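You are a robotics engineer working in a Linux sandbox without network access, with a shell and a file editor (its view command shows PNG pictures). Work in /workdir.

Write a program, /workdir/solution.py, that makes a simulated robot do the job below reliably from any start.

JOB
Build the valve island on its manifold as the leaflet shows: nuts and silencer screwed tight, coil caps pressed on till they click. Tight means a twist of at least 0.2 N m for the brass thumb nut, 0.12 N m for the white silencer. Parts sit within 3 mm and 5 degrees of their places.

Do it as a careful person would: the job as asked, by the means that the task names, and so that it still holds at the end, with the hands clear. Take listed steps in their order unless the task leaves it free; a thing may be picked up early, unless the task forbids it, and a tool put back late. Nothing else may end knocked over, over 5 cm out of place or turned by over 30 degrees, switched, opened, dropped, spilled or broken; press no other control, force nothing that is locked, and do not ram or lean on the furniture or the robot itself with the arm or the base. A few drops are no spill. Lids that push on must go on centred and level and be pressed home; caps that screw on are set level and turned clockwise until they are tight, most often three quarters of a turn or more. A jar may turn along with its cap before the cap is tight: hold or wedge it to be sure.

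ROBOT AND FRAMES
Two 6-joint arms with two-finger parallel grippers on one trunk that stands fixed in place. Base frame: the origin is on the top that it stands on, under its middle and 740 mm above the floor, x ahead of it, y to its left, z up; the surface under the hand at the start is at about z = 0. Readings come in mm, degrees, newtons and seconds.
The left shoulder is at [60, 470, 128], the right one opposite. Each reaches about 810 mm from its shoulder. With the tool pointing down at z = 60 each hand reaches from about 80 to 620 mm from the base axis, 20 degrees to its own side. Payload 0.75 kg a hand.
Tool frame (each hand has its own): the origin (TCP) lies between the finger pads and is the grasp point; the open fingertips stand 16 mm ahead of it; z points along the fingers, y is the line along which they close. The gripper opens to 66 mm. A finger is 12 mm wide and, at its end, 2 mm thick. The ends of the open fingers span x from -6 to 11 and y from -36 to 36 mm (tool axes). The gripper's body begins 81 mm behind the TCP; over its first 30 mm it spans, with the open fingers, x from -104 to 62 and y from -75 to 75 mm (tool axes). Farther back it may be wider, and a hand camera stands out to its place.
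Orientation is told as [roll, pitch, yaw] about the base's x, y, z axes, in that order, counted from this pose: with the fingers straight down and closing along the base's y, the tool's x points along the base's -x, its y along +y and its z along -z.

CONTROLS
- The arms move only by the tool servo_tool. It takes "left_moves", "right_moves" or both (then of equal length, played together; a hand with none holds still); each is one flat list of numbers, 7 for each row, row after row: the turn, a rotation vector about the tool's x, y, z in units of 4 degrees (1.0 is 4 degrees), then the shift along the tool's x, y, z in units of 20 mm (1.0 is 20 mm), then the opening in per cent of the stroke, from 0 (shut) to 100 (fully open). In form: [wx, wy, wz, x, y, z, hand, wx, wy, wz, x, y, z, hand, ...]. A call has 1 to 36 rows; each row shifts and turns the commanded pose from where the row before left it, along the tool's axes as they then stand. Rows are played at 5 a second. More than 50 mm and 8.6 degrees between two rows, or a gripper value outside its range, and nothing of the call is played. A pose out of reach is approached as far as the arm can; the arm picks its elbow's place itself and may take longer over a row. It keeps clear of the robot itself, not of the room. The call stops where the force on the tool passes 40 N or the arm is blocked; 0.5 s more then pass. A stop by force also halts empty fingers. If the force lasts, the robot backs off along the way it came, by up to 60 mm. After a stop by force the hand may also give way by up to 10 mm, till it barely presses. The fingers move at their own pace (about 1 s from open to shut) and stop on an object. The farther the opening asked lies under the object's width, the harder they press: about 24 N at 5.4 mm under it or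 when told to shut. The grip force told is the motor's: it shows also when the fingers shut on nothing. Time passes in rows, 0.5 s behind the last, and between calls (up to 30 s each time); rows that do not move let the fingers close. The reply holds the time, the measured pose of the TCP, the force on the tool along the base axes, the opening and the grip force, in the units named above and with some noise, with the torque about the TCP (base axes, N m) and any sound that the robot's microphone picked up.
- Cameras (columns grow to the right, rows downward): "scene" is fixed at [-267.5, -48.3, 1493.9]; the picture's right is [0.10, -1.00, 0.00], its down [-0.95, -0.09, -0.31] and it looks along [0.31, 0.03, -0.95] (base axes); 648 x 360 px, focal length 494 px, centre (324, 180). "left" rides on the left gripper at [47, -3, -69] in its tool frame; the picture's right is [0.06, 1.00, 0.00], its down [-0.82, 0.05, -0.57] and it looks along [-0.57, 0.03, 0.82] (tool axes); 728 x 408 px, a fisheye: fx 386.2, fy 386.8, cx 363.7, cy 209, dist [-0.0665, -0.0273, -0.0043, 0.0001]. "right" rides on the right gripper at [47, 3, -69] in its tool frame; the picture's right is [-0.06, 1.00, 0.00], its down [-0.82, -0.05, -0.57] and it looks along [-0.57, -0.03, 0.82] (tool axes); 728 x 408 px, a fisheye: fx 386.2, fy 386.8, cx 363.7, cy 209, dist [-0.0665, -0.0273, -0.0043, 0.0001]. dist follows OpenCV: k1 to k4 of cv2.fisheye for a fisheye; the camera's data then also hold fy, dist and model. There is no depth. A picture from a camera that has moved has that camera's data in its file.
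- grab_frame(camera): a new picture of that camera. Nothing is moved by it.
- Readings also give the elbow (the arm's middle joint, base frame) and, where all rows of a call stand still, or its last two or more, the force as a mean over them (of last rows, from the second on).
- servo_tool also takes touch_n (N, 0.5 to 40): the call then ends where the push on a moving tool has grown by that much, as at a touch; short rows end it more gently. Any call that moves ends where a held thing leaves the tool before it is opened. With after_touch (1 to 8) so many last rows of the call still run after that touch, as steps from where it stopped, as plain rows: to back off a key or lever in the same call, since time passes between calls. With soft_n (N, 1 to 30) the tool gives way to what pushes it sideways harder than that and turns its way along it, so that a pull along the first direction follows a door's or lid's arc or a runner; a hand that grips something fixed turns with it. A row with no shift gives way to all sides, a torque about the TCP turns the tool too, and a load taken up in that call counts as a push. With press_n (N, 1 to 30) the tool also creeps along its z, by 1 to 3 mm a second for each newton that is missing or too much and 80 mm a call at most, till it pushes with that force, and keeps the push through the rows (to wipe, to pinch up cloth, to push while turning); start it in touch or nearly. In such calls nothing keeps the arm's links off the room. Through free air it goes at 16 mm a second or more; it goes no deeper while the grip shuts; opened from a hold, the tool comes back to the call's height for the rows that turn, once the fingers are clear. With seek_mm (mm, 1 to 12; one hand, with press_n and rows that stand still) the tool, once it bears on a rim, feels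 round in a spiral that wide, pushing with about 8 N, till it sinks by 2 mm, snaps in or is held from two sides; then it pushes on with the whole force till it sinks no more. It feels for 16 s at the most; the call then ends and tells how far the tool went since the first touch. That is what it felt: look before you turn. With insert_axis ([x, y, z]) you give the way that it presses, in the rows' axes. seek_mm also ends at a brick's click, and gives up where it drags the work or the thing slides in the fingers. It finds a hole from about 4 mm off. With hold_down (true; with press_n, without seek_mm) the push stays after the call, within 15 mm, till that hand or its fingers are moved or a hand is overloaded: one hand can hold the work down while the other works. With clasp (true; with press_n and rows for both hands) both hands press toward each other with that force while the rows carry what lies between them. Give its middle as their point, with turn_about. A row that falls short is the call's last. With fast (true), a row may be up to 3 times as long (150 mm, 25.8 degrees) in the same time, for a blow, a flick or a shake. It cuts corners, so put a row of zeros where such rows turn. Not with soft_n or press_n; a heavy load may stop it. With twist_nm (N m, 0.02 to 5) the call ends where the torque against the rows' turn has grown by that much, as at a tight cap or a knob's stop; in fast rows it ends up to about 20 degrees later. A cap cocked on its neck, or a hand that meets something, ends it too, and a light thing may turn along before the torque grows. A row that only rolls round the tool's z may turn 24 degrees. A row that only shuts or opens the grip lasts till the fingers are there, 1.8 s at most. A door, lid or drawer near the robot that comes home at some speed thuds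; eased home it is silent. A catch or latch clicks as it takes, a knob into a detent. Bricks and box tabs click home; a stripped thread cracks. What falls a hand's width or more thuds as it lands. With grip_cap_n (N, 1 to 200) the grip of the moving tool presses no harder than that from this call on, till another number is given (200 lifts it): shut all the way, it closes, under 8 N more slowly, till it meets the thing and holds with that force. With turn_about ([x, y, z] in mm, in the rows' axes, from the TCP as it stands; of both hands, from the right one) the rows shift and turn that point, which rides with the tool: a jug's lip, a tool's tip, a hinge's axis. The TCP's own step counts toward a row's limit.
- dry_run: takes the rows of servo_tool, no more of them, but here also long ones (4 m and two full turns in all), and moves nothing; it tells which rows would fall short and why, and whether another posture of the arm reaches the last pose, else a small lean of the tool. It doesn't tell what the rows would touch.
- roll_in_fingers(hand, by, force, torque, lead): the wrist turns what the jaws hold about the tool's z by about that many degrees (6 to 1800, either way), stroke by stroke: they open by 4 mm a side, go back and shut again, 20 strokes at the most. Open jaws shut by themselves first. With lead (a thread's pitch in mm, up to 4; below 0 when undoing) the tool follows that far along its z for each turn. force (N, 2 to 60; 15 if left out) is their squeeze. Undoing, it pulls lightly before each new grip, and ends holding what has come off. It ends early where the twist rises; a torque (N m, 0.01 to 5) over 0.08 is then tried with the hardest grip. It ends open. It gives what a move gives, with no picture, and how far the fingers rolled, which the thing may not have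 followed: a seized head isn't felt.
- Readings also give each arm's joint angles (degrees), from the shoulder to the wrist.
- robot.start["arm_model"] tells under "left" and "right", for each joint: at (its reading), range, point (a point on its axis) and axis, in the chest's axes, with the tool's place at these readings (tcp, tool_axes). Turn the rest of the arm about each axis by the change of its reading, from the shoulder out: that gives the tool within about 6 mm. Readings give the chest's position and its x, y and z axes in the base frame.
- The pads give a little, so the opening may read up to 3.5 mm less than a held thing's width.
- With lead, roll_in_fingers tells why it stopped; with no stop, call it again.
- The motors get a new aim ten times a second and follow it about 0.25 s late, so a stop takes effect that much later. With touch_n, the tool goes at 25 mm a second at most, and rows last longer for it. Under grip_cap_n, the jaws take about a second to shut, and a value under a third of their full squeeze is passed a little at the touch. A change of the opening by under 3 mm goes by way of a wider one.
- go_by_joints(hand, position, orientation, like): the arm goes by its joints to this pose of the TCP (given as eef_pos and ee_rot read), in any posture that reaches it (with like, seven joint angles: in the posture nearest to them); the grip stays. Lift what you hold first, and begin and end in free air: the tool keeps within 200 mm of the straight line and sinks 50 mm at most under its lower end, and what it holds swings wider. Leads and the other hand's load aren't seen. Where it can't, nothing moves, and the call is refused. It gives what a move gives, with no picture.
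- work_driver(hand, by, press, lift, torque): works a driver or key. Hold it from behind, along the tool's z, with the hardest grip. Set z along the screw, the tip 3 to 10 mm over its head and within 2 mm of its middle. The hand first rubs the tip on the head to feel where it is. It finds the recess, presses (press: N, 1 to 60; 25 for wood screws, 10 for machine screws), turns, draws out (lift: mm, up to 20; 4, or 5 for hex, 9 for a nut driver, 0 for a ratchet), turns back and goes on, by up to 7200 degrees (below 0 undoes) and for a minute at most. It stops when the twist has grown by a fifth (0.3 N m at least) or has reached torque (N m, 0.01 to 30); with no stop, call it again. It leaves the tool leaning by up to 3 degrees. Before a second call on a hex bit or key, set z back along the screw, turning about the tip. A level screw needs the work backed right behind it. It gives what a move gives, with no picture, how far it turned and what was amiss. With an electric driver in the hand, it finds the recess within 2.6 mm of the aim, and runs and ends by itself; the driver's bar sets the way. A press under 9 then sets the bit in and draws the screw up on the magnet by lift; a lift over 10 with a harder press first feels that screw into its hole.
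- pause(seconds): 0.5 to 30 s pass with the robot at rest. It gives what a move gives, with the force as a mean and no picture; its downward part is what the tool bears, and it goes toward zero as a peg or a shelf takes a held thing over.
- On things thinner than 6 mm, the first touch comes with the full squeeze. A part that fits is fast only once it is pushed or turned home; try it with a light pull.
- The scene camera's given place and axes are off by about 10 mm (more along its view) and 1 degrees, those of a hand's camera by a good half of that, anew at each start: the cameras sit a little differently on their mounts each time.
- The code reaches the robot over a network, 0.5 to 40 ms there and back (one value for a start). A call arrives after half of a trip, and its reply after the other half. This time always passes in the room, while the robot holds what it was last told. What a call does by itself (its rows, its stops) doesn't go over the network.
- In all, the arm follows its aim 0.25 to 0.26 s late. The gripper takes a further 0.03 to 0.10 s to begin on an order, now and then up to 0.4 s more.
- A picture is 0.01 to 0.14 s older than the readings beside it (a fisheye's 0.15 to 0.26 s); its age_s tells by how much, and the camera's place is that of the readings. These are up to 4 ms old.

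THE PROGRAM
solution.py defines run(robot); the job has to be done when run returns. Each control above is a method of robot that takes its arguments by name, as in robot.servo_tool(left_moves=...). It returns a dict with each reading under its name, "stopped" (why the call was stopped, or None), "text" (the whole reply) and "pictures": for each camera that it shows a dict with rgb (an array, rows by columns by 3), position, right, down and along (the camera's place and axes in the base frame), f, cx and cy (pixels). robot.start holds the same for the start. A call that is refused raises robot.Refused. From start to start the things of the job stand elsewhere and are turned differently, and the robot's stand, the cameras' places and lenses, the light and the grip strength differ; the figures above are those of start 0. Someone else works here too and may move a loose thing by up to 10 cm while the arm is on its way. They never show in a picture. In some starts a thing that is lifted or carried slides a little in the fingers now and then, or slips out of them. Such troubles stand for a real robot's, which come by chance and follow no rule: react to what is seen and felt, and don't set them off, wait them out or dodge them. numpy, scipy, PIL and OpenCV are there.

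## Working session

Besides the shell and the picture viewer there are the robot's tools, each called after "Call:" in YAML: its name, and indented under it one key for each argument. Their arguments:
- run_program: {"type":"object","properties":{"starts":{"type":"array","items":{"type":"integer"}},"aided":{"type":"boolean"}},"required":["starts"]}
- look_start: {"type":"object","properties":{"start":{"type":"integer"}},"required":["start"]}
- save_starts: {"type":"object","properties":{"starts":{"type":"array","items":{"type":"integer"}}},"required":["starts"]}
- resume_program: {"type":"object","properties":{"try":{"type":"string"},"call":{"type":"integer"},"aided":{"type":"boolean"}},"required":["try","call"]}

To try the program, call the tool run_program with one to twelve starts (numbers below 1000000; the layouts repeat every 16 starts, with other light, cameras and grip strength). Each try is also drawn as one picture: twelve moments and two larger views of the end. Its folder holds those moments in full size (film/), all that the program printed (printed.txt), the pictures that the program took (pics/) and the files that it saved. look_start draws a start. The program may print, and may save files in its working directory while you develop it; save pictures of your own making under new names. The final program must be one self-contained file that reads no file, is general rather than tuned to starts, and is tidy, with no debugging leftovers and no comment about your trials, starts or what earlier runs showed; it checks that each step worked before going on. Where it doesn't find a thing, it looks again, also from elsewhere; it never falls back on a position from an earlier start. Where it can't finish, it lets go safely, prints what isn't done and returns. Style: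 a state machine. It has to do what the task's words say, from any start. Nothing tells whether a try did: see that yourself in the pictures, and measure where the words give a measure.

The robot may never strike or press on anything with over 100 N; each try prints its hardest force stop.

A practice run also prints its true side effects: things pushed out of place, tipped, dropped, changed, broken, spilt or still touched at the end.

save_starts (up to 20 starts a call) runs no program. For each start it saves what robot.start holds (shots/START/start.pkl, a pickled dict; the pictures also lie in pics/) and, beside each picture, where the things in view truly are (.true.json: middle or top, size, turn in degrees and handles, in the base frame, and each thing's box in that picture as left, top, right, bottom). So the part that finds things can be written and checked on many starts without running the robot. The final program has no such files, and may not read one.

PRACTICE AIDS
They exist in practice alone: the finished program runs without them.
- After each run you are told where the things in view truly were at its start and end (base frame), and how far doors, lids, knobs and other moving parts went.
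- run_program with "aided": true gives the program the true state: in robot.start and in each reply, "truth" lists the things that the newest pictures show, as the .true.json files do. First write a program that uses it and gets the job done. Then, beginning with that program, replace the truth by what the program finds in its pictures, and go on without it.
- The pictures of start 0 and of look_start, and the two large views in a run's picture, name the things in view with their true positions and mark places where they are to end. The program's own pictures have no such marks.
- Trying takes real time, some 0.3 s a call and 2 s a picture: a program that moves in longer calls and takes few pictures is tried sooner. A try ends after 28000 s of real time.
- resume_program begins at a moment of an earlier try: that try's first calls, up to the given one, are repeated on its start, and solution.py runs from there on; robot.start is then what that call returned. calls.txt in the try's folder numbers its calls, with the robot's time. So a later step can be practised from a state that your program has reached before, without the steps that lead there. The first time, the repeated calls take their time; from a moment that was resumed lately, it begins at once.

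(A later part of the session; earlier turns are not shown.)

View /workdir/v/a.png

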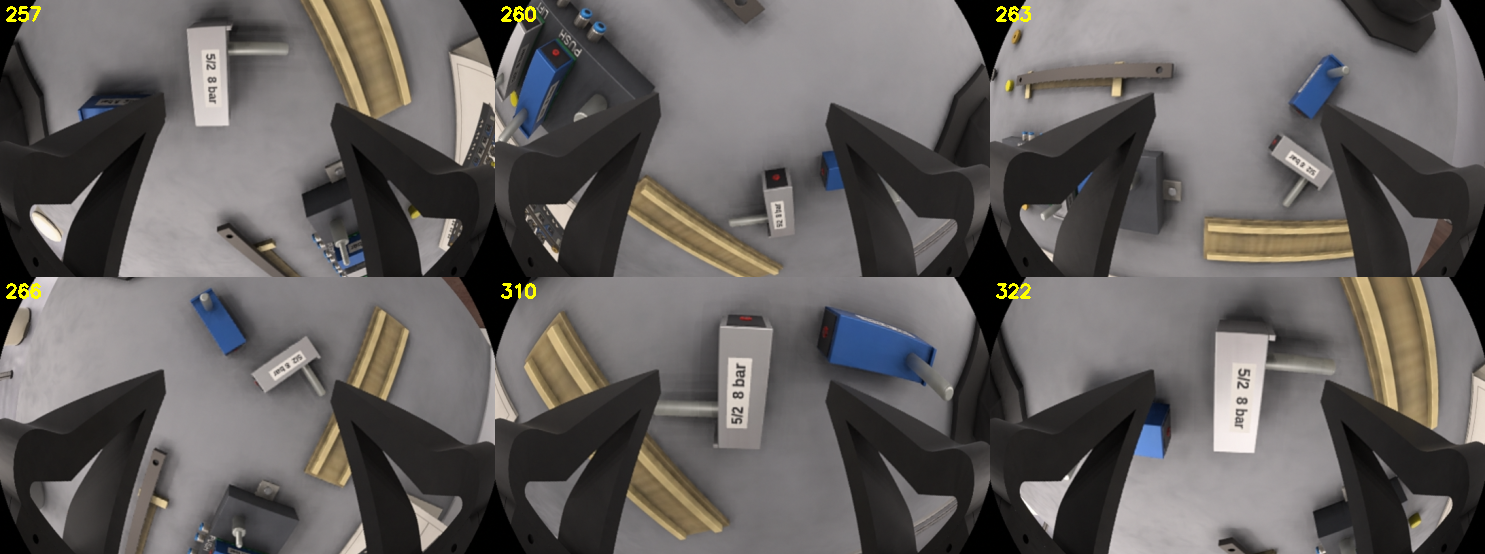

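```bash
cd /workdir && wc -l src/*.py && cat src/a_geometry.py src/b_shapes.py
```

```text
  153 src/a_geometry.py
  351 src/b_shapes.py
  364 src/c_vision.py
  202 src/d_arm.py
  290 src/e_plan.py
  543 src/f_job.py
 1903 total
"""Builds the valve island of the leaflet with two arms and their hand cameras.

Lengths are in mm, angles in radians unless a name says degrees, poses are 4 x 4 matrices. The joint
readings are some degrees off, so each arm is first calibrated on the manifold; "world" poses are poses in
the frame that both arms then share. A state machine fetches, fits, fastens and checks one part after another.
"""
import functools
import itertools
from contextlib import suppress
from dataclasses import dataclass, field

import cv2
import numpy as np
from scipy.optimize import least_squares
from scipy.spatial.transform import Rotation

cv2.setNumThreads(1)
DEG = np.pi / 180


# ------------------------------------------------------------------------------------------------ geometry

def shift(x=0.0, y=0.0, z=0.0):
    pose = np.eye(4)
    pose[:3, 3] = x, y, z
    return pose


def turn(axis, angle):
    """The turn about the x (0), y (1) or z (2) axis."""
    pose, i, j = np.eye(4), (axis + 1) % 3, (axis + 2) % 3
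    pose[i, i] = pose[j, j] = np.cos(angle)
    pose[j, i], pose[i, j] = np.sin(angle), -np.sin(angle)
    return pose


def from_vector(vector):
    """The pose with this rotation vector (first three numbers) and position (last three)."""
    pose = shift(*vector[3:])
    pose[:3, :3] = cv2.Rodrigues(np.array(vector[:3], float))[0]
    return pose


def to_vector(pose):
    return np.r_[Rotation.from_matrix(pose[:3, :3]).as_rotvec(), pose[:3, 3]]


def about(point, move):
    """The same move with its turn about this point."""
    return shift(*point) @ move @ shift(*np.negative(point))


def turn_onto(start, end):
    """The rotation vector that takes one unit vector onto another."""
    axis = np.cross(start, end)
    return axis * np.arccos(np.clip(start @ end, -1, 1)) / (np.linalg.norm(axis) + 1e-12)


def inverse(pose):
    back = np.eye(4)
    back[:3, :3] = pose[:3, :3].T
    back[:3, 3] = -back[:3, :3] @ pose[:3, 3]
    return back


def apply(pose, points):
    return np.asarray(points, float) @ pose[:3, :3].T + pose[:3, 3]


def heading(pose):
    return np.arctan2(pose[1, 0], pose[0, 0])


def tilt(pose):
    return np.arccos(np.clip(pose[2, 2], -1, 1))


def level(pose):
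    return shift(*pose[:3, 3]) @ turn(2, heading(pose))


def apart(a, b):
    """The level distance between two poses."""
    return np.hypot(*(a[:2, 3] - b[:2, 3]))


def straight_way(start, end, step):
    """The poses after start up to end, at most step mm and step degrees apart."""
    move = to_vector(inverse(start) @ end)
    count = 1 + int(max(np.linalg.norm(move[:3]) / DEG, np.linalg.norm(move[3:])) / step)
    return [start @ from_vector(move * k / count) for k in range(1, count + 1)]


def spread(turns_deg, shifts):
    """Six standard deviations for a pose, from one or three for its turns and for its shifts."""
    return np.r_[np.broadcast_to(turns_deg, 3) * DEG, np.broadcast_to(shifts, 3)]


def grid(*axes):
    """All triples from three lists of numbers."""
    return np.stack(np.meshgrid(*axes, indexing="ij"), -1).reshape(-1, 3)


def steps(limit, step):
    return np.arange(-(limit // step), limit // step + 1) * step


DOWN = turn(1, np.pi)


def tool_pose(position, yaw=0.0, pitch=0.0):
    """Fingers down; the camera looks along yaw, and a pitch leans the fingertips toward its side."""
    return shift(*position) @ turn(2, yaw) @ turn(1, pitch) @ DOWN


# ---------------------------------------------------------------------------------------------- kinematics

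SHOULDERS = {"left": np.array([60.0, 470.0, 128.0]), "right": np.array([60.0, -470.0, 128.0])}
UPPER_ARM, ELBOW_BEND, FOREARM, HAND = 305.86, 11.227 * DEG, 300.0, 199.7
JOINT_RANGE = np.array([[-170, -95, 24, -100, 10, -168], [170, 66, 172, 100, 122, 168]]) * DEG


def forward(side, q):
    """The tool's pose at these joint angles."""
    elbow = shift(*SHOULDERS[side]) @ turn(2, q[0]) @ turn(1, q[1] + ELBOW_BEND) @ shift(z=UPPER_ARM)
    wrist = elbow @ turn(1, q[2] - ELBOW_BEND - np.pi / 2) @ shift(x=FOREARM)
    return wrist @ turn(0, q[3]) @ turn(1, q[4]) @ turn(0, q[5]) @ turn(1, np.pi / 2) @ shift(z=HAND)


def joints_for(side, tool):
    """The joint angles for this pose of the tool; the arm is stretched where the pose is too far."""
    wrist = tool[:3, 3] - HAND * tool[:3, 2] - SHOULDERS[side]
    reach = min(np.linalg.norm(wrist), UPPER_ARM + FOREARM - 1e-6)
    at_shoulder = np.arccos((UPPER_ARM ** 2 + reach ** 2 - FOREARM ** 2) / (2 * UPPER_ARM * reach))
    at_elbow = np.arccos((UPPER_ARM ** 2 + FOREARM ** 2 - reach ** 2) / (2 * UPPER_ARM * FOREARM))
    waist = np.arctan2(wrist[1], wrist[0])
    shoulder = np.arctan2(np.hypot(*wrist[:2]), wrist[2]) - at_shoulder - ELBOW_BEND
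    elbow = np.pi - at_elbow + ELBOW_BEND
    rest = turn(1, np.pi / 2 - shoulder - elbow) @ turn(2, -waist) @ tool @ turn(1, -np.pi / 2)
    return np.array([waist, shoulder, elbow, np.arctan2(rest[1, 0], -rest[2, 0]),
                     np.arccos(np.clip(rest[0, 0], -1, 1)), np.arctan2(rest[0, 1], rest[0, 2])])


def tool_reading(reply, side):
    pose = shift(*reply[side + "_eef_pos"])
    pose[:3, :3] = Rotation.from_euler("xyz", reply[side + "_ee_rot"], degrees=True).as_matrix()
    return pose @ DOWN


def camera_reading(data):
    pose = shift(*data["position"])
    pose[:3, :3] = Rotation.from_matrix(np.c_[data["right"], data["down"], data["along"]]).as_matrix()
    return pose
from a_geometry import *


# -------------------------------------------------------------------------------------------------- shapes

# How the colour changes from inside a thing to outside it.
TONES = {"any": (0, 0, 0), "dark": (0.58, 0.58, 0.58), "light": (-0.58, -0.58, -0.58), "green": (1, -1, 0),
         "yellow": (-0.5, -0.5, 1), "brass": (-1, 0, 1)}
UP = np.array([0.0, 0.0, 1.0])


class Shape:
    """Boxes and upright posts, with points along the edges that a camera may see of them.

    Each edge point has six vectors: its place, the edge's direction, the normals of the two faces that meet
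    there, the way out of the thing and the tone.
    """

    def __init__(self, step=1.0):
        """Straight edges get a point every step, round ones every mm."""
        self.step, self.boxes, self.posts, self.edges = step, [], [], np.zeros((0, 6, 3))

    def members(self, pose):
        """The (shape, pose) pairs that may hide this one's edges."""
        return [(self, pose)] if self.boxes or self.posts else []

    def line(self, start, end, face, other, out, tone):
        start, end = np.array(start, float), np.array(end, float)
        count = max(2, round(np.linalg.norm(end - start) / self.step))
        places = start + np.outer((np.arange(count) + 0.5) / count, end - start)
        rows = np.broadcast_arrays(places, (end - start) / np.linalg.norm(end - start), face, other, out, TONES[tone])
        self.edges = np.r_[self.edges, np.stack(rows, 1)]
        return self

    def rim(self, x, y, z, radius, tone, facing=1, wall=0):
        """A level circle; without a wall it is the mouth of a hole."""
        count = max(12, round(2 * np.pi * radius))
        angles = np.arange(count) * 2 * np.pi / count
        out = np.c_[np.cos(angles), np.sin(angles), 0 * angles]
        rows = np.broadcast_arrays(out * radius + (x, y, z), np.cross(UP, out), facing * UP, wall * out,
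                                   out + wall * facing * UP, TONES[tone])
        self.edges = np.r_[self.edges, np.stack(rows, 1)]
        return self

    def box(self, xs, ys, zs, tone=None):
        ends, axes = np.array([xs, ys, zs], float).T, np.eye(3)
        self.boxes.append(ends)
        for a, i, j in itertools.product(range(3), (0, 1), (0, 1)) if tone else ():
            b, c = (a + 1) % 3, (a + 2) % 3
            corners = ends.copy()
            corners[:, b], corners[:, c] = ends[i, b], ends[j, c]
            face, other = (2 * i - 1) * axes[b], (2 * j - 1) * axes[c]
            self.line(*corners, face, other, face + other, tone)
        return self

    def post(self, x, y, zs, radius, tone=None, rims=(True, True)):
        self.posts.append((np.array([x, y], float), zs, radius, tone))
        for z, facing, wanted in zip(zs, (-1, 1), rims):
            if tone and wanted:
                self.rim(x, y, z, radius, tone, facing, wall=1)
        return self

    def edges_from(self, eye):
        """Place, direction, way out and tone of the edge points that face this eye."""
        place, along, face, other, out, tone = self.edges.transpose(1, 0, 2)
        first, second = ((eye - place) * face).sum(1) > 0, ((eye - place) * other).sum(1) > 0
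        rows = [np.stack([place, along, out, tone * (first != second)[:, None]], 1)[first | second]]
        for centre, zs, radius, tone in self.posts:
            way = eye[:2] - centre
            if tone and np.hypot(*way) > 1.3 * radius:
                heights = np.arange(zs[0] + self.step / 2, zs[1], self.step)
                for sign in (-1, 1):
                    angle = np.arctan2(way[1], way[0]) + sign * np.arccos(radius / np.hypot(*way))
                    out = np.array([np.cos(angle), np.sin(angle), 0])
                    places = np.r_[centre, 0] + radius * out + np.outer(heights, UP)
                    rows.append(np.stack(np.broadcast_arrays(places, UP, out, TONES[tone]), 1))
        return np.concatenate(rows)

    def solids(self):
        """The boxes' low and high corners; the posts' middles, feet, tops and radii."""
        boxes = np.reshape(self.boxes, (-1, 2, 3))
        posts = np.reshape([(*centre, *zs, radius) for centre, zs, radius, _ in self.posts], (-1, 5))
        return boxes[:, 0], boxes[:, 1], posts[:, :2], *posts[:, 2:].T

    def bounds(self):
        """The middle and half the size of a box round the solids."""
        lows, highs, middles, feet, tops, radii = self.solids
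        corners = np.r_[lows, highs, np.c_[middles - radii[:, None], feet], np.c_[middles + radii[:, None], tops]]
        return (corners.min(0) + corners.max(0)) / 2, np.ptp(corners, axis=0) / 2

    def hides(self, eye, points, grow):
        """Which points lie behind or inside the solids, seen from the eye."""
        lows, highs, middles, feet, tops, radii = self.solids
        rays = points - eye + 1e-9
        a, b = (lows - grow - eye) / rays[:, None], (highs + grow - eye) / rays[:, None]
        square, starts = (rays[:, :2] ** 2).sum(1, keepdims=True), eye[:2] - middles
        nearest = -rays[:, :2] @ starts.T / square
        half = np.sqrt(np.maximum(nearest ** 2 - ((starts ** 2).sum(1) - (radii + grow) ** 2) / square, 0))
        c, d = (feet - grow - eye[2]) / rays[:, 2:], (tops + grow - eye[2]) / rays[:, 2:]
        enter = np.hstack([np.minimum(a, b).max(2), np.maximum(nearest - half, np.minimum(c, d))])
        leave = np.hstack([np.maximum(a, b).min(2), np.minimum(nearest + half, np.maximum(c, d))])
        return ((leave > enter) & (enter < 1) & (leave > 0)).any(1)

    def distance(self, points):
        """How far each point is from the solids; below zero inside them."""
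        lows, highs, middles, feet, tops, radii = self.solids
        points = points[:, None]
        beside = np.linalg.norm(points[..., :2] - middles, axis=2) - radii
        above = np.maximum(feet - points[..., 2], points[..., 2] - tops)
        beyond = np.hstack([np.maximum(lows - points, points - highs), np.dstack([beside, above, beside - 1e3])])
        return (np.linalg.norm(np.maximum(beyond, 0), axis=2) + np.minimum(beyond.max(2), 0)).min(1)


class Group:
    """Several (shape, pose) pairs that are looked for as one."""

    def __init__(self, things):
        self.things = things

    def members(self, pose):
        return [(shape, pose @ own) for shape, own in self.things]

    def edges_from(self, eye):
        parts = [(shape.edges_from(apply(inverse(pose), eye)), pose) for shape, pose in self.things]
        return np.concatenate([np.hstack([apply(pose, rows[:, :1]), rows[:, 1:3] @ pose[:3, :3].T, rows[:, 3:]])
                               for rows, pose in parts])


# The world's origin is on the table under the manifold's middle, with x toward its back and y to the left.
DECK = 32.0
STATIONS = (72.0, 24.0, -24.0, -72.0)
STUD_X, STUD_Y, STUD_SHOULDER, STUD_TOP = -22.0, 120.0, DECK + 26.3, DECK + 50.0
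EXHAUST = (27.0, -120.0)
DOWEL_TOP = DECK + 10.7
PLATE_HEIGHT, VALVE_HEIGHT, COIL_HEIGHT, BAR_HEIGHT, REST_HEIGHT = 4.0, 23.0, 30.0, 8.0, 8.0
TUBE_X, TUBE_TOP = 17.0, 63.0
PLUG_SPAN = 32  # A coil's length with its plug.


def manifold_shape():
    shape = Shape(4).box((-44.9, 44.9), (-144.8, 144.8), (0, DECK), "dark").rim(*EXHAUST, DECK, 6.5, "dark")
    shape.box((-60, -45), (-90, 90), (8, 24)).box((-15, 15), (-170, 170), (0, 7))
    for y in STATIONS:
        for x in (-14, 0, 14):
            shape.rim(x, y, DECK + 0.3, 3.27, "dark")
        for x in (-28, 28):
            shape.post(x, y, (DECK, DOWEL_TOP), 2.5)
    for y in (-STUD_Y, STUD_Y):
        shape.post(STUD_X, y, (DECK, STUD_SHOULDER), 6.9, "any", rims=(False, True))
        shape.post(STUD_X, y, (STUD_SHOULDER, STUD_TOP), 2.9, "any", rims=(False, False))
    return shape


def plate_shape():
    shape = Shape().box((-34.85, 34.85), (-12.9, 12.9), (0.5, PLATE_HEIGHT - 0.5), "green")
    for x, radius in ((-28, 3.17), (-14, 4.1), (0, 4.1), (14, 4.1), (28, 3.17)):
        shape.rim(x, 0, PLATE_HEIGHT - 0.5, radius, "any")
    return shape


def valve_shape():
    shape = Shape().box((-34.75, 34.75), (-12.8, 12.8), (0, VALVE_HEIGHT), "any")
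    shape.box((32.2, 34.75), (-12.8, 12.8), (VALVE_HEIGHT, 26), "any")
    shape.post(TUBE_X, 0, (VALVE_HEIGHT, TUBE_TOP - 2), 4.47, "any", rims=(True, False))
    return shape.rim(TUBE_X, 0, TUBE_TOP - 0.6, 3.6, "any")


def coil_shape():
    shape = Shape().box((-13.87, 13.87), (-12.87, 12.87), (0, COIL_HEIGHT), "any").rim(0, 0, COIL_HEIGHT, 5.2, "any")
    shape.box((-17.9, -13.87), (-8.8, 8.8), (8.3, 25.9), "any")
    for y in (-5, 5):
        shape.box((-24.9, -17.9), (y - 0.4, y + 0.4), (16.3, 22), "brass")
    return shape


def bar_shape():
    shape = Shape(5).box((-133.9, 133.9), (-7.93, 7.93), (0.2, BAR_HEIGHT - 0.2), "any")
    return shape.rim(-STUD_Y, 0, BAR_HEIGHT, 3.55, "any").rim(STUD_Y, 0, BAR_HEIGHT, 3.55, "any")


def cap_shape():
    return Shape().post(0, 0, (0, 12.2), 9.47, "yellow").post(0, 0, (12.2, 14), 8.05).rim(0, 0, 14, 8.05, "any")


def nut_shape():
    shape = Shape().post(0, 0, (0, 6.5), 7).post(0, 0, (6.5, 15), 12.55, "brass", rims=(True, False))
    return shape.post(0, 0, (15, 15.8), 11.8).rim(0, 0, 15.8, 12.1, "any").rim(0, 0, 15.8, 3.35, "any")


def silencer_shape():
    shape = Shape().post(0, 0, (0, 10), 6).post(0, 0, (10, 17), 11.4)
    return shape.post(0, 0, (17, 49.6), 11.47, "any").rim(0, 0, 51.1, 9.9, "any")


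def rest_shape():
    """The wooden rest of the clamp bar, which lies along its x on two cross pieces."""
    shape = Shape(3).box((-79, 79), (-7.6, 7.6), (0, 4.5), "yellow")
    return shape.box((-91, -79), (-20, 20), (0, REST_HEIGHT), "yellow").box((79, 91), (-20, 20), (0, REST_HEIGHT), "yellow")


def leaflet_shape():
    """The board in its own plane: x runs up it from the middle of its foot."""
    shape = Shape(4).box((0, 297), (-211, 211), (-4, 0))
    for start, end, out in (((0, -210), (0, 210), (-1, 0, 0)), ((0, 210), (297, 210), (0, 1, 0)),
                            ((0, -210), (297, -210), (0, -1, 0))):
        shape.line((*start, 0), (*end, 0), UP, 0, out, "light")
    return shape


def robot_shape():
    """The mast, and the room that the robot keeps free round the arms' feet, in its base frame."""
    shape = Shape().post(-10, 0, (0, 45), 50).post(-10, 0, (45, 100), 38).post(-15, 0, (100, 700), 22)
    for x, y, _ in SHOULDERS.values():
        shape.post(x, y, (0, 92), 100).post(x, y, (92, 170), 55)
    return shape


TIPS = np.array([4.0, 0.0, 16.0])  # The point between the fingertips, in the tool's frame.


def finger_shape(width):
    """Three sharp edges of each finger, in the tool's frame."""
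    shape = Shape()
    for sign in (-1, 1):
        y = sign * width / 2
        for start, end, out in (((9, y, 16), (-1, y, 16), UP),
                                ((-1.8, y + sign * 0.15, 14), (-15.6, y + sign * 4, -23.5), (-1, 0, 0)),
                                ((9.2, y + sign * 2.7, 14), (14, y + sign * 13.5, -10.5), (1, sign, 0))):
            shape.line(start, end, -UP, 0, out, "dark")
    return shape


def finger_corners(width, sign, z):
    """The corners of a cut through one finger, in the tool's frame."""
    back = 16 - z
    return [(x, sign * (width / 2 + y), z) for x in (-1.2 - 0.37 * back, 9 + 0.2 * back)
            for y in (0.1 * back, 2 + 0.44 * back)]


@functools.lru_cache
def hand_points(width):
    """Points over the fingers, their rail, the two camera cases and the wrist, in the tool's frame."""
    boxes = [((-22, 22), (-77, 77), (-104, -79)), ((22, 60), (-11, 11), (-91, -71)),
             ((-112, -38), (-22, 22), (-138, -90)), ((-38, 38), (-38, 38), (-220, -104))]
    points = [grid(*(np.linspace(low, high, (high - low) // 18 + 2) for low, high in box)) for box in boxes]
    for sign, back in itertools.product((-1, 1), (0, 4, 9, 15, 22, 30, 39, 49, 60, 72)):
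        ys = sign * (width / 2 + np.linspace(0.1 * back, min(2 + 0.44 * back, 28), 2 + back // 25))
        points.append(grid(np.linspace(-1.2 - 0.37 * back, 9 + 0.27 * back, 3 + back // 12), ys, [16 - back]))
    return np.concatenate(points)


def clearance(points, things, limit=20.0):
    """How near the points come to any of these (shape, pose) pairs, up to the limit."""
    for shape, pose in things:
        (middle, half), local = shape.bounds, apply(inverse(pose), points)
        near = local[(np.abs(local - middle) < half + max(limit, 0)).all(1)]
        limit = min(limit, shape.distance(near).min()) if len(near) else limit
    return limit


MANIFOLD, LEAFLET, BAR_REST, ROBOT = manifold_shape(), leaflet_shape(), rest_shape(), robot_shape()
LEAFLET_LEAN = shift(z=4) @ turn(1, -61 * DEG)
TABLE = np.array([[-415.0, -590.0], [365.0, 590.0]])

# Colours against the table's grey: the ranges of red, green and blue as shares of the greatest, and of that.
COLOURS = {"green": ((0, 0.78), (1, 1), (0, 0.85), (0.25, 9)), "blue": ((0, 0.75), (0, 0.9), (1, 1), (0.3, 9)),
           "yellow": ((0.88, 1), (0.85, 1), (0, 0.62), (0.4, 9)), "brass": ((0.95, 1), (0.6, 1), (0, 0.78), (0.3, 9)),
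           "white": ((0.85, 1), (0.85, 1), (0.8, 1), (1.05, 9)), "grey": ((0.85, 1), (0.85, 1), (0.85, 1), (0.62, 9)),
           "black": ((0.8, 1), (0.8, 1), (0.8, 1), (0, 0.85)), "steel": ((0.93, 1), (0.85, 1), (0.75, 1), (0.2, 1.3))}


@dataclass(eq=False)
class Kind:
    """A kind of part. Its frame is at its foot, with x along its length; the fingers close along its y."""
    name: str
    count: int
    shape: Shape
    colour: str
    length: float
    width: float
    top: float
    ends: int  # How many turns about z leave it alike; 0 if it is round.
    patches: list  # Where its top shows its colour.
    hold: float  # How far over its foot the fingertips take it.
    entry: float  # How far over its seat it first meets what guides it.
    handles: tuple  # Where a fallen one can be pinched: x, z, the axis along which the fingers close, and its size there.
    falls: tuple = ()  # How else it can lie, as an axis and degrees; the first is half-way back to upright.
    places: tuple = (0,)  # Where along it the fingertips may take it.
    leans: tuple = (0, -15, 15)  # The hand's pitches in degrees with which it can be fitted.
    raised: float = 0.0  # How far over the table it may lie.
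    short: float = 0.0  # How far over its seat it may stop before it is let go, screwed or pressed.
    twist: float = 0.0  # The twist in N m that makes it tight.
    squeeze: float = 200.0  # The most that the fingers press while they turn it; they slip before its thread strips.

    def points(self):
        """Points over its solids."""
        middle, half = self.shape.bounds
        points = middle + grid(*(np.linspace(-size, size, int(size / 3) + 2) for size in half))
        return points[self.shape.distance(points) < 2]

    def lying(self, pose):
        """The part turned as in this pose, with the middle of its body over the origin and touching the table."""
        x, y, _ = apply(pose, self.top / 2 * UP)
        return shift(-x, -y, -apply(pose, self.points)[:, 2].min()) @ pose

    def postures(self):
        return [np.eye(4)] + [self.lying(turn(axis, angle * DEG)) for axis, angle in self.falls]


def valve_kind(name, colour):
    return Kind(name, 2, valve_shape(), colour, 70, 26, VALVE_HEIGHT, 1, list(itertools.product(range(-28, 9, 6), (-8, 0, 8))),
                hold=10, entry=8, places=(0, -6, 8, -14), falls=((1, -90), (0, 90), (0, -90), (1, 90), (1, -142)),
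                handles=((0, 12, 1, 26), (-18, 12, 1, 26), (18, 12, 1, 26), (TUBE_X, 46, 0, 9), (TUBE_X, 46, 1, 9)))


RING = [(np.cos(a), np.sin(a)) for a in np.arange(8) * np.pi / 4]
PLATE = Kind("seal plate", 4, plate_shape(), "green", 70, 26, PLATE_HEIGHT, 2,
             list(itertools.product(range(-28, 29, 7), (-8.5, 8.5))), hold=-1, entry=11, raised=14, short=3.5,
             handles=((0, 2, 1, 26), (-22, 2, 1, 26), (22, 2, 1, 26), (0, 2, 2, 3), (-22, 2, 2, 3), (22, 2, 2, 3)))
BLUE_VALVE, SILVER_VALVE = valve_kind("blue valve", "blue"), valve_kind("silver valve", "grey")
BAR = Kind("clamp bar", 1, bar_shape(), "steel", 268, 16, BAR_HEIGHT, 2, [(x, 0) for x in range(-108, 109, 9)],
           hold=0.5, entry=STUD_TOP - DECK - PLATE_HEIGHT - VALVE_HEIGHT, leans=(-10,), raised=4, handles=((0, 4, 1, 16),))
NUT = Kind("brass nut", 2, nut_shape(), "brass", 25, 25, 16, 0, [(8 * x, 8 * y) for x, y in RING],
           hold=5, entry=15, places=(-4,), short=6, twist=0.2, handles=((0, 11, 1, 25),), falls=((1, 90), (1, 50), (1, 180)))
SILENCER = Kind("silencer", 1, silencer_shape(), "white", 23, 23, 51, 0, [(5 * x, 5 * y) for x, y in RING],
                hold=35, entry=8, places=(-4,), short=3.5, twist=0.12, squeeze=24,
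                handles=((0, 38, 1, 23),), falls=((1, 90), (1, 180)))
COIL = Kind("coil", 4, coil_shape(), "black", 28, 26, COIL_HEIGHT, 1, [(9 * x, 9 * y) for x, y in RING],
            hold=13, entry=TUBE_TOP - VALVE_HEIGHT, handles=((0, 15, 1, 26), (0, 15, 2, 30)),
            falls=((1, 90), (0, 90), (0, -90), (1, 180), (1, -56)))
CAP = Kind("coil cap", 4, cap_shape(), "yellow", 19, 19, 14, 0, [(0, 0)] + [(3 * x, 3 * y) for x, y in RING],
           hold=3, entry=10, short=3, handles=((0, 7, 1, 19), (0, 7, 2, 14)), falls=((1, 90), (1, 180)))
KINDS = (PLATE, BLUE_VALVE, CAP, NUT, BAR, COIL, SILENCER, SILVER_VALVE)


def leaflet_steps():
    """The kinds of part and their seats in the world, in the leaflet's order."""
    plate_top = DECK + PLATE_HEIGHT
    valve_top = plate_top + VALVE_HEIGHT
    valves = (BLUE_VALVE, SILVER_VALVE, SILVER_VALVE, BLUE_VALVE)
    return [*((PLATE, shift(0, y, DECK)) for y in STATIONS),
            *((kind, shift(0, y, plate_top)) for kind, y in zip(valves, STATIONS)),
            (BAR, shift(STUD_X, 0, valve_top) @ turn(2, np.pi / 2)),
            *((NUT, shift(STUD_X, y, valve_top + BAR_HEIGHT)) for y in (STUD_Y, -STUD_Y)),
            (SILENCER, shift(*EXHAUST, DECK - 8)),
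            *((COIL, shift(TUBE_X, y, valve_top)) for y in STATIONS),
            *((CAP, shift(TUBE_X, y, valve_top + COIL_HEIGHT)) for y in STATIONS)]
```

```bash
cd /workdir && cat src/c_vision.py
```

```text
from b_shapes import *


# -------------------------------------------------------------------------------------------------- vision

class Picture:
    """A picture of a hand's fisheye camera, with the camera's pose and the pixels that show no finger."""

    def __init__(self, data, pose, mount, width, grey=150.0):
        self.rgb, self.pose, self.grey, self.kept_slopes = data["rgb"], pose, grey, {}
        self.focal, self.centre, self.bend = np.array([data["f"], data["fy"]]), (data["cx"], data["cy"]), data["dist"]
        self.smooth = cv2.GaussianBlur(self.rgb.astype(np.float32), (0, 0), 0.8)
        self.clear = np.zeros(self.rgb.shape[:2], np.uint8)
        cv2.circle(self.clear, tuple(map(int, self.centre)), 352, 1, -1)
        self.clear[:3], self.clear[-3:] = 0, 0
        for sign, z in itertools.product((-1, 1), np.arange(16, -56, -8)) if mount is not None else ():
            corners = finger_corners(width, sign, z) + finger_corners(width, sign, z - 8)
            outline = cv2.convexHull(self.project(apply(pose @ inverse(mount), corners)).astype(np.int32))
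            cv2.fillConvexPoly(self.clear, outline, 0)
            cv2.polylines(self.clear, [outline], True, 0, 7)

    @property
    def eye(self):
        return self.pose[:3, 3]

    def project(self, points):
        local = (points - self.eye) @ self.pose[:3, :3]
        radius = np.hypot(local[..., 0], local[..., 1]) + 1e-9
        angle = np.minimum(np.arctan2(radius, local[..., 2]), 1.3)
        square, k = angle * angle, self.bend
        scale = angle * (1 + square * (k[0] + square * (k[1] + square * (k[2] + square * k[3])))) / radius
        return local[..., :2] * scale[..., None] * self.focal + self.centre

    def shows(self, pixels):
        return read_at(self.clear, pixels, cv2.INTER_NEAREST) > 0

    def colours(self, points):
        """The colours at these places against the table's grey, and which of the places are in view."""
        pixels = self.project(points)
        return (read_at(self.smooth, pixels) / self.grey).astype(np.float32), self.shows(pixels)

    def slopes(self, blur):
        """How the blurred colours change across and down the picture."""
        if blur not in self.kept_slopes:
            soft = cv2.GaussianBlur(self.smooth, (0, 0), blur)
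            self.kept_slopes = {blur: [cv2.Sobel(soft, -1, *way) / 8 * self.clear[..., None] for way in ((1, 0), (0, 1))]}
        return self.kept_slopes[blur]

    def hidden(self, points, things, grow):
        """Which points lie behind any of these (shape, pose) pairs."""
        behind = np.zeros(len(points), bool)
        if len(points) and things:
            middle = points.mean(0)
            sight, size = middle - self.eye, np.linalg.norm(points - middle, axis=1).max() + grow
            for shape, pose in things:
                centre, half = shape.bounds
                way = apply(pose, centre) - self.eye
                if np.linalg.norm(way - sight * min(1, way @ sight / (sight @ sight))) < np.linalg.norm(half) + size:
                    back = inverse(pose)
                    behind |= shape.hides(apply(back, self.eye), apply(back, points), grow)
        return behind

    def edge_rows(self, shape, pose, others=(), every=1):
        """The shape's edge points that are in view, in its own frame."""
        rows = shape.edges_from(apply(inverse(pose), self.eye))[::every]
        rows = rows[self.shows(self.project(apply(pose, rows[:, 0])))]
        places = apply(pose, rows[:, 0])
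        return rows[~(self.hidden(places, shape.members(pose), -0.25) | self.hidden(places, others, 0.3))]

    def trace(self, rows, pose):
        """The places of these edge points, their pixels, their outward normals in the picture and their tones."""
        places = apply(pose, rows[:, :1] + 0.1 * rows[:, :3] * [[0], [1], [1]])
        pixels, along, out = self.project(places).transpose(1, 0, 2)
        normals = (along - pixels)[:, ::-1] * (1, -1)
        normals /= np.linalg.norm(normals, axis=1, keepdims=True) + 1e-12
        normals[(normals * (out - pixels)).sum(1) < 0] *= -1
        return places[:, 0], pixels, normals, rows[:, 3]

    def edges(self, shape, pose, others=(), every=1):
        return self.trace(self.edge_rows(shape, pose, others, every), pose)

    def nearest_edges(self, pixels, normals, tones, reach):
        """How far along each normal the likeliest edge of that tone lies, and how sharp it is (0 to 1)."""
        steps = np.arange(-reach - 1.5, reach + 1.6, 0.5)
        colours = read_at(self.smooth, pixels[:, None] + normals[:, None] * steps[:, None], cv2.INTER_CUBIC)
        rise = toned(colours[:, 2:] - colours[:, :-2], tones[:, None])
        before, at, after, steps = rise[:, :-2], rise[:, 1:-1], rise[:, 2:], steps[2:-2]
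        sharp = np.where((at > before) & (at >= after) & (at > 1.5), at / (np.abs(at) + 8), 0)
        best = np.arange(len(at)), (sharp * np.exp(-(steps / reach) ** 2)).argmax(1)
        bend = np.minimum(before[best] - 2 * at[best] + after[best], -1e-6)
        return np.where(sharp[best] > 0, steps[best[1]] + 0.25 * (before - after)[best] / bend, 0), sharp[best]


def read_at(image, pixels, mode=cv2.INTER_LINEAR):
    if pixels.size == 0:
        return np.zeros(pixels.shape[:-1] + image.shape[2:], image.dtype)
    grid = pixels.astype(np.float32).reshape(-1, pixels.shape[-2], 2)
    return cv2.remap(image, grid, None, mode).reshape(pixels.shape[:-1] + image.shape[2:])


def toned(change, tones, plain=1.0):
    """A colour change measured along the tone, or its size where there is no tone."""
    return np.where(tones.any(-1), (change * tones).sum(-1), plain * np.linalg.norm(change, axis=-1))


@dataclass
class Fit:
    """A pose, what the edges say of it (an information matrix in its own axes) and the share of them found."""
    pose: np.ndarray
    information: np.ndarray
    support: float
    points: int


def fit(views, pose, doubt, others=(), reaches=(6, 4, 3, 2, 2), about=None):
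    """Moves the pose till the shapes' edges lie on those of the pictures; views are (picture, shape) pairs.

    doubt holds the standard deviations of the pose's departure from about (by default, where it starts).
    """
    about, prior = pose if about is None else about, np.diag(1 / doubt ** 2)
    for count, reach in enumerate(reaches):
        if count % 3 == 0:
            in_view = [(picture, picture.edge_rows(shape, pose, others)) for picture, shape in views]
        rows = []
        for picture, edge_rows in in_view:
            places, pixels, normals, tones = picture.trace(edge_rows, pose)
            pulls = ((picture.project(places + 0.01 * pose[:3, :3].T[:, None]) - pixels) * normals).sum(2).T / 0.01
            if len(places):
                rows.append(np.c_[np.cross(apply(inverse(pose), places), pulls), pulls,
                                  np.stack(picture.nearest_edges(pixels, normals, tones, reach), 1)])
        if not rows:
            return Fit(pose, np.zeros((6, 6)), 0.0, 0)
        rows = np.concatenate(rows)
        slopes, gaps, sharp = rows[:, :6], rows[:, 6], rows[:, 7]
        departure, step = to_vector(inverse(about) @ pose), np.zeros(6)
        for scale in np.maximum(reach / np.arange(2, 6), 0.5):
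            weights = sharp / (1 + ((gaps - slopes @ step) / scale) ** 2) ** 2 / (2 * scale) ** 2
            information = slopes.T @ (slopes * weights[:, None])
            step = np.linalg.solve(information + prior, slopes.T @ (weights * gaps) - prior @ departure)
        pose = pose @ from_vector(step)
    found = (np.abs(gaps - slopes @ step) < 1) * np.minimum(2 * sharp, 1)
    return Fit(pose, information, found.mean(), len(found))


def scan(views, poses, offsets, blur, others=(), every=2):
    """For each pose, the offset that lays the shapes best on the pictures' edges: (score, pose), best first."""
    results = []
    for pose in poses:
        total, count = np.zeros(len(offsets)), 1
        for picture, shape in views:
            across, down = picture.slopes(blur)
            places, _, normals, tones = picture.edges(shape, pose, others, every)
            pixels = picture.project(places + offsets[:, None])
            rise = toned(read_at(across, pixels) * normals[:, :1] + read_at(down, pixels) * normals[:, 1:], tones, 0.5)
            total, count = total + (rise / (np.abs(rise) + 2)).sum(1), count + len(places)
        results.append((total.max() / count, shift(*offsets[total.argmax()]) @ pose))
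    return sorted(results, key=lambda result: -result[0])


def adjoint(pose):
    """Carries a small turn and shift from the pose's axes into those that it is given in."""
    matrix = np.kron(np.eye(2), pose[:3, :3])
    matrix[3:, :3] = np.cross(pose[:3, 3], pose[:3, :3].T).T
    return matrix


def find_manifold(picture):
    """Searches the middle of the table, in a picture whose pose is only roughly known."""
    views, cells = [(picture, MANIFOLD)], np.arange(-105, 106, 70)
    poses = [shift(320 + x, y) @ turn(2, yaw * DEG) for x, y, yaw in grid(cells, cells, steps(20, 4))]
    starts = scan(views, poses, grid(steps(35, 5), steps(35, 5), [0]), blur=2.5, every=6)
    return max((fit(views, pose, spread(5, 30), reaches=(14, 12, 10, 8, 6, 4, 3, 2, 2)) for _, pose in starts[:14]),
               key=lambda found: found.support)


def find_leaflet(pictures):
    """The pose of the board, which leans back behind the manifold."""
    poses = [shift(x=150) @ turn(2, yaw * DEG) @ LEAFLET_LEAN for yaw in steps(12, 1.5)]
    return scan([(picture, LEAFLET) for picture in pictures], poses, grid(steps(60, 3), steps(120, 6), [0]), 3, every=4)[0][1]


def find_bar_rest(pictures):
    """The pose of the rest, which lies before the manifold."""
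    poses = [shift(x=-125) @ turn(2, (90 + yaw) * DEG) for yaw in steps(6, 2)]
    return scan([(picture, BAR_REST) for picture in pictures], poses, grid(steps(30, 2), steps(40, 2), [0]), 2, every=4)[0][1]


def has_colour(colours, name):
    most = colours.max(-1, keepdims=True)
    values, (low, high) = np.concatenate([colours / (most + 1e-9), most], -1), np.transpose(COLOURS[name])
    return ((values >= low - 1e-4) & (values <= high + 1e-4)).all(-1)


def outline_scores(picture, kind, points, scale):
    """How well the outline and colour of the kind's top show round each point of a square grid, and at what yaw."""
    colours, seen = picture.colours(points)
    coloured = has_colour(colours, kind.colour) & seen
    layers = np.dstack([np.log(colours + 0.05), coloured]).astype(np.float32)
    layers[~seen, :3] = np.nan
    long, wide, middle = kind.length / scale, kind.width / scale, (len(points) - 1) / 2
    best, best_yaw = np.zeros((2, *seen.shape), np.float32)
    span = 1 if not kind.ends else 90 if kind.length < 1.2 * kind.width else 180
    for yaw in np.arange(0, span, min(12, 900 / kind.length)) if coloured.sum() > 0.3 * long * wide else ():
        rotate = cv2.getRotationMatrix2D((middle, middle), -yaw, 1)
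        turned = cv2.warpAffine(layers, rotate, seen.shape)
        score = cv2.blur(turned[..., 3], (round(0.7 * wide), round(0.8 * long)))
        for way, half, size in ((0, long / 2, (round(0.7 * wide), 1)), (1, wide / 2, (1, round(0.8 * long)))):
            change = cv2.transform(cv2.absdiff(np.roll(turned, 1, way), np.roll(turned, -1, way)), np.c_[1.0, 1, 1, 0])
            cv2.patchNaNs(change, 0)
            side = cv2.blur(change / (change + 0.3), size)
            ends = np.roll(side, round(half), way) * np.roll(side, -round(half), way)
            score *= np.sqrt(np.maximum(ends, 0))
        score = cv2.warpAffine(score, rotate, seen.shape, flags=cv2.WARP_INVERSE_MAP + cv2.INTER_LINEAR)
        best_yaw[score > best] = yaw * DEG
        best = np.maximum(best, score)
    return best, best_yaw, seen


def spot(pictures, kind, others, near=None):
    """Poses where the pictures agree that such a part may stand, best first; near a place, if one is given."""
    scale, radius = 3.0 if kind.length > 50 else 2.0, 370 if near is None else 200
    size = np.r_[np.ptp(TABLE, axis=0) / scale + 1].astype(int)
    total, views, best, best_yaw = np.zeros((4, *size), np.float32)
    axis = steps(radius, scale)
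    for picture in pictures:
        middle = np.round(((picture.eye if near is None else near)[:2] - TABLE[0]) / scale).astype(int)
        x, y = TABLE[0] + scale * middle
        points = grid(x + axis, y + axis, [kind.top + kind.raised]).reshape(len(axis), len(axis), 3)
        score, yaw, seen = outline_scores(picture, kind, points, scale)
        coarse = points[::5, ::5]
        free = ~picture.hidden(coarse.reshape(-1, 3), others, -4).reshape(coarse.shape[:2])
        seen &= cv2.resize(free.astype(np.uint8), seen.shape, interpolation=cv2.INTER_NEAREST) > 0
        weight = cv2.erode(seen.astype(np.float32), np.ones((round(20 / scale),) * 2))
        weight *= (np.hypot(*np.meshgrid(axis, axis)) < radius) / np.linalg.norm(points - picture.eye, axis=2) ** 3
        onto_table = np.c_[np.eye(2), middle[::-1] - len(axis) // 2]
        score, yaw, weight = (cv2.warpAffine(layer, onto_table, size[::-1], flags=cv2.INTER_NEAREST)
                              for layer in (score, yaw, weight))
        total += weight * cv2.GaussianBlur(cv2.dilate(score, np.ones((3, 3))), (3, 3), 0)
        views += weight
        best_yaw = np.where(weight * score ** 3 > best, yaw, best_yaw)
        best = np.maximum(best, weight * score ** 3)
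    score = total / (views + 0.2 / 400 ** 3)
    peaks = np.argwhere((score > 0.12) & (score == cv2.dilate(score, np.ones((9, 9)))))
    found = [(score[i, j], shift(*TABLE[0] + (scale * i, scale * j), kind.raised) @ turn(2, best_yaw[i, j])) for i, j in peaks]
    return sorted(found, key=lambda result: -result[0])


def spot_bar(pictures, others):
    """Poses where a dark ridge of the bar's size crosses the table, best first."""
    axis = steps(660, 3)
    points = grid(axis, axis, [BAR_HEIGHT]).reshape(len(axis), len(axis), 3)
    on_table = ((points[..., :2] > TABLE[0]) & (points[..., :2] < TABLE[1])).all(2)
    shade, nearest = np.full(on_table.shape, np.nan, np.float32), np.full(on_table.shape, 550.0)
    for picture in pictures:
        colours, seen = picture.colours(points)
        distance = np.linalg.norm(points - picture.eye, axis=2)
        seen &= on_table & (distance < nearest)
        seen[seen] = ~picture.hidden(points[seen], others, 3)
        shade[seen], nearest[seen] = np.log(colours[seen].mean(1) + 0.05), distance[seen]
    found, middle = [], (len(axis) - 1) / 2
    for yaw in np.arange(0, 180, 1.5):
        turned = cv2.warpAffine(shade, cv2.getRotationMatrix2D((middle, middle), -yaw, 1), shade.shape)
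        beside, inside = ([np.roll(turned, way * cells, 1) for way in (-1, 1)] for cells in (5, 1))
        ridge = np.minimum(*beside) - np.maximum(*inside)
        score = cv2.blur(np.nan_to_num(ridge / (np.abs(ridge) + 0.1)), (3, round(BAR.length / 3)))
        i, j = np.unravel_index(score.argmax(), score.shape)
        found.append((score[i, j], turn(2, yaw * DEG) @ shift(axis[i], axis[j], BAR.raised)))
    return sorted(found, key=lambda result: -result[0])


def coloured_share(picture, kind, pose, others=()):
    """The share of the part's top, where that is in view, that has the kind's colour."""
    points = apply(pose, [(x, y, kind.top + 0.5) for x, y in kind.patches])
    colours, seen = picture.colours(points)
    seen &= ~picture.hidden(points, [(kind.shape, pose), *others], 0)
    return has_colour(colours[seen], kind.colour).sum() / max(seen.sum(), 0.4 * len(points))


def examine(pictures, kind, pose, others, slack=6.0):
    """Fits a loose part that stands within slack of this pose. Its support counts its colour too."""
    views = [(picture, kind.shape) for picture in pictures]
    if kind is BAR:
        poses = [pose @ turn(2, yaw * DEG) @ turn(1, pitch * DEG) for yaw in steps(3, 1) for pitch in steps(2.5, 2.5)]
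        offsets = grid(steps(3 * slack, 3), steps(slack + 4, 1.25), steps(4, 4))
        starts = [start @ shift(z=4) @ turn(0, roll * DEG) @ shift(z=-4) for roll in (0, -28, 28)
                  for _, start in scan(views, poses, offsets @ level(pose)[:3, :3].T, 1.2, others, every=3)[:2]]
    else:
        swing = min((slack + 4) / kind.length, 0.4) if kind.ends else 0
        poses = [pose @ turn(2, yaw) for yaw in steps(swing, 0.08)]
        starts = [scan(views, poses, grid(steps(slack, 1.2), steps(slack, 1.2), [0]), 1.5, others, every=3)[0][1], pose]
    doubt = spread((3, 2, 3) if kind is BAR else (0.4, 0.4, 5), (5, 5, 6 if kind.raised else 2))
    found = max((fit(views, start, doubt, others, reaches=(5, 3, 2, 2)) for start in starts),
                key=lambda each: each.support - 0.12 * tilt(each.pose))
    if kind is BAR:
        slid = scan(views, [found.pose], np.outer(steps(60, 1), found.pose[:3, 0]), 1.2, others, every=1)[0][1]
        found = max(found, fit(views, slid, doubt, others, reaches=(5, 3, 2, 2)), key=lambda each: each.support)
    share = max((coloured_share(picture, kind, found.pose, others) for picture in pictures), default=0)
    found.support *= min(1.0, share / 0.7)
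    return found


def identify(pictures, kind, pose, others):
    """Examines the part each way round that the outline of its top allows, and takes the likeliest."""
    count = 4 if kind is COIL else 2 if kind.ends == 1 else 1
    fits = [examine(pictures, kind, pose @ turn(2, 2 * np.pi * k / count), others) for k in range(count)]
    return max(fits, key=lambda each: (each.support - 0.4) * each.points)


class Calibration:
    """Where an arm's tool and camera truly are in the world, given its joint readings."""

    DOUBT = np.r_[np.array([30, 0.5, 0.5, 4, 4, 4]) * DEG, 1000, 1000, 15]
    WOBBLE = spread(0.12, 0.35)

    def __init__(self, side, told_mount):
        self.side, self.told_mount, self.seen_mount = side, told_mount, told_mount
        self.sightings, self.grey = [], 150.0
        self.adopt(np.zeros(15))

    def adopt(self, values):
        """The values: the base's yaw, five joint offsets, the base's place, the camera's move on its mount."""
        self.values, self.offsets = values, np.r_[0, values[1:6]]
        self.base = shift(*values[6:9]) @ turn(2, values[0])
        self.mount = from_vector(values[9:]) @ self.seen_mount

    def tool(self, q):
        return self.base @ forward(self.side, q + self.offsets)

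    def joints(self, tool):
        return joints_for(self.side, inverse(self.base) @ tool) - self.offsets

    def joints_in(self, data):
        return joints_for(self.side, camera_reading(data) @ inverse(self.told_mount))

    def picture(self, data, width):
        return Picture(data, self.tool(self.joints_in(data)) @ self.mount, self.mount, width, self.grey)

    def see_fingers(self, shots):
        """Finds the camera's place on the tool from (picture data, opening) pairs."""
        views = [(Picture(data, self.told_mount, None, width), finger_shape(width)) for data, width in shots]
        start = scan(views, [np.eye(4)], grid(steps(12, 1), steps(12, 1), steps(24, 2)), blur=2.5, every=4)[0][1]
        found = fit(views, start, spread(0.6, 8), reaches=(10, 8, 6, 4, 3, 2, 2))
        self.seen_mount = inverse(found.pose) @ self.told_mount
        self.adopt(self.values)
        return found.support > 0.6

    def see_manifold(self, data, picture, found):
        """Adds a view in which the manifold was found, and fits the values to all such views."""
        camera = inverse(found.pose) @ picture.pose
        carry = adjoint(inverse(camera))
        covariance = carry @ np.linalg.inv(found.information + np.diag(1 / spread(5, 30) ** 2)) @ carry.T
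        weights = np.linalg.inv(np.linalg.cholesky(covariance + np.diag(self.WOBBLE ** 2)))
        if not self.sightings:
            base = inverse(shift(*found.pose[:2, 3]) @ turn(2, heading(found.pose)))
            self.adopt(np.r_[heading(base), np.zeros(5), base[:3, 3], np.zeros(6)])
        self.sightings.append((self.joints_in(data), camera, weights))

        def misfit(values):
            self.adopt(values)
            gaps = [w @ to_vector(inverse(self.tool(q) @ self.mount) @ seen) for q, seen, w in self.sightings]
            return np.concatenate([*gaps, values[:9] / self.DOUBT, values[9:] / spread(0.3, 0.25)])

        scale = np.r_[[DEG] * 6, [4] * 3, spread(1, 4)]
        self.adopt(least_squares(misfit, self.values, loss="soft_l1", x_scale=scale, ftol=1e-4).x)
```

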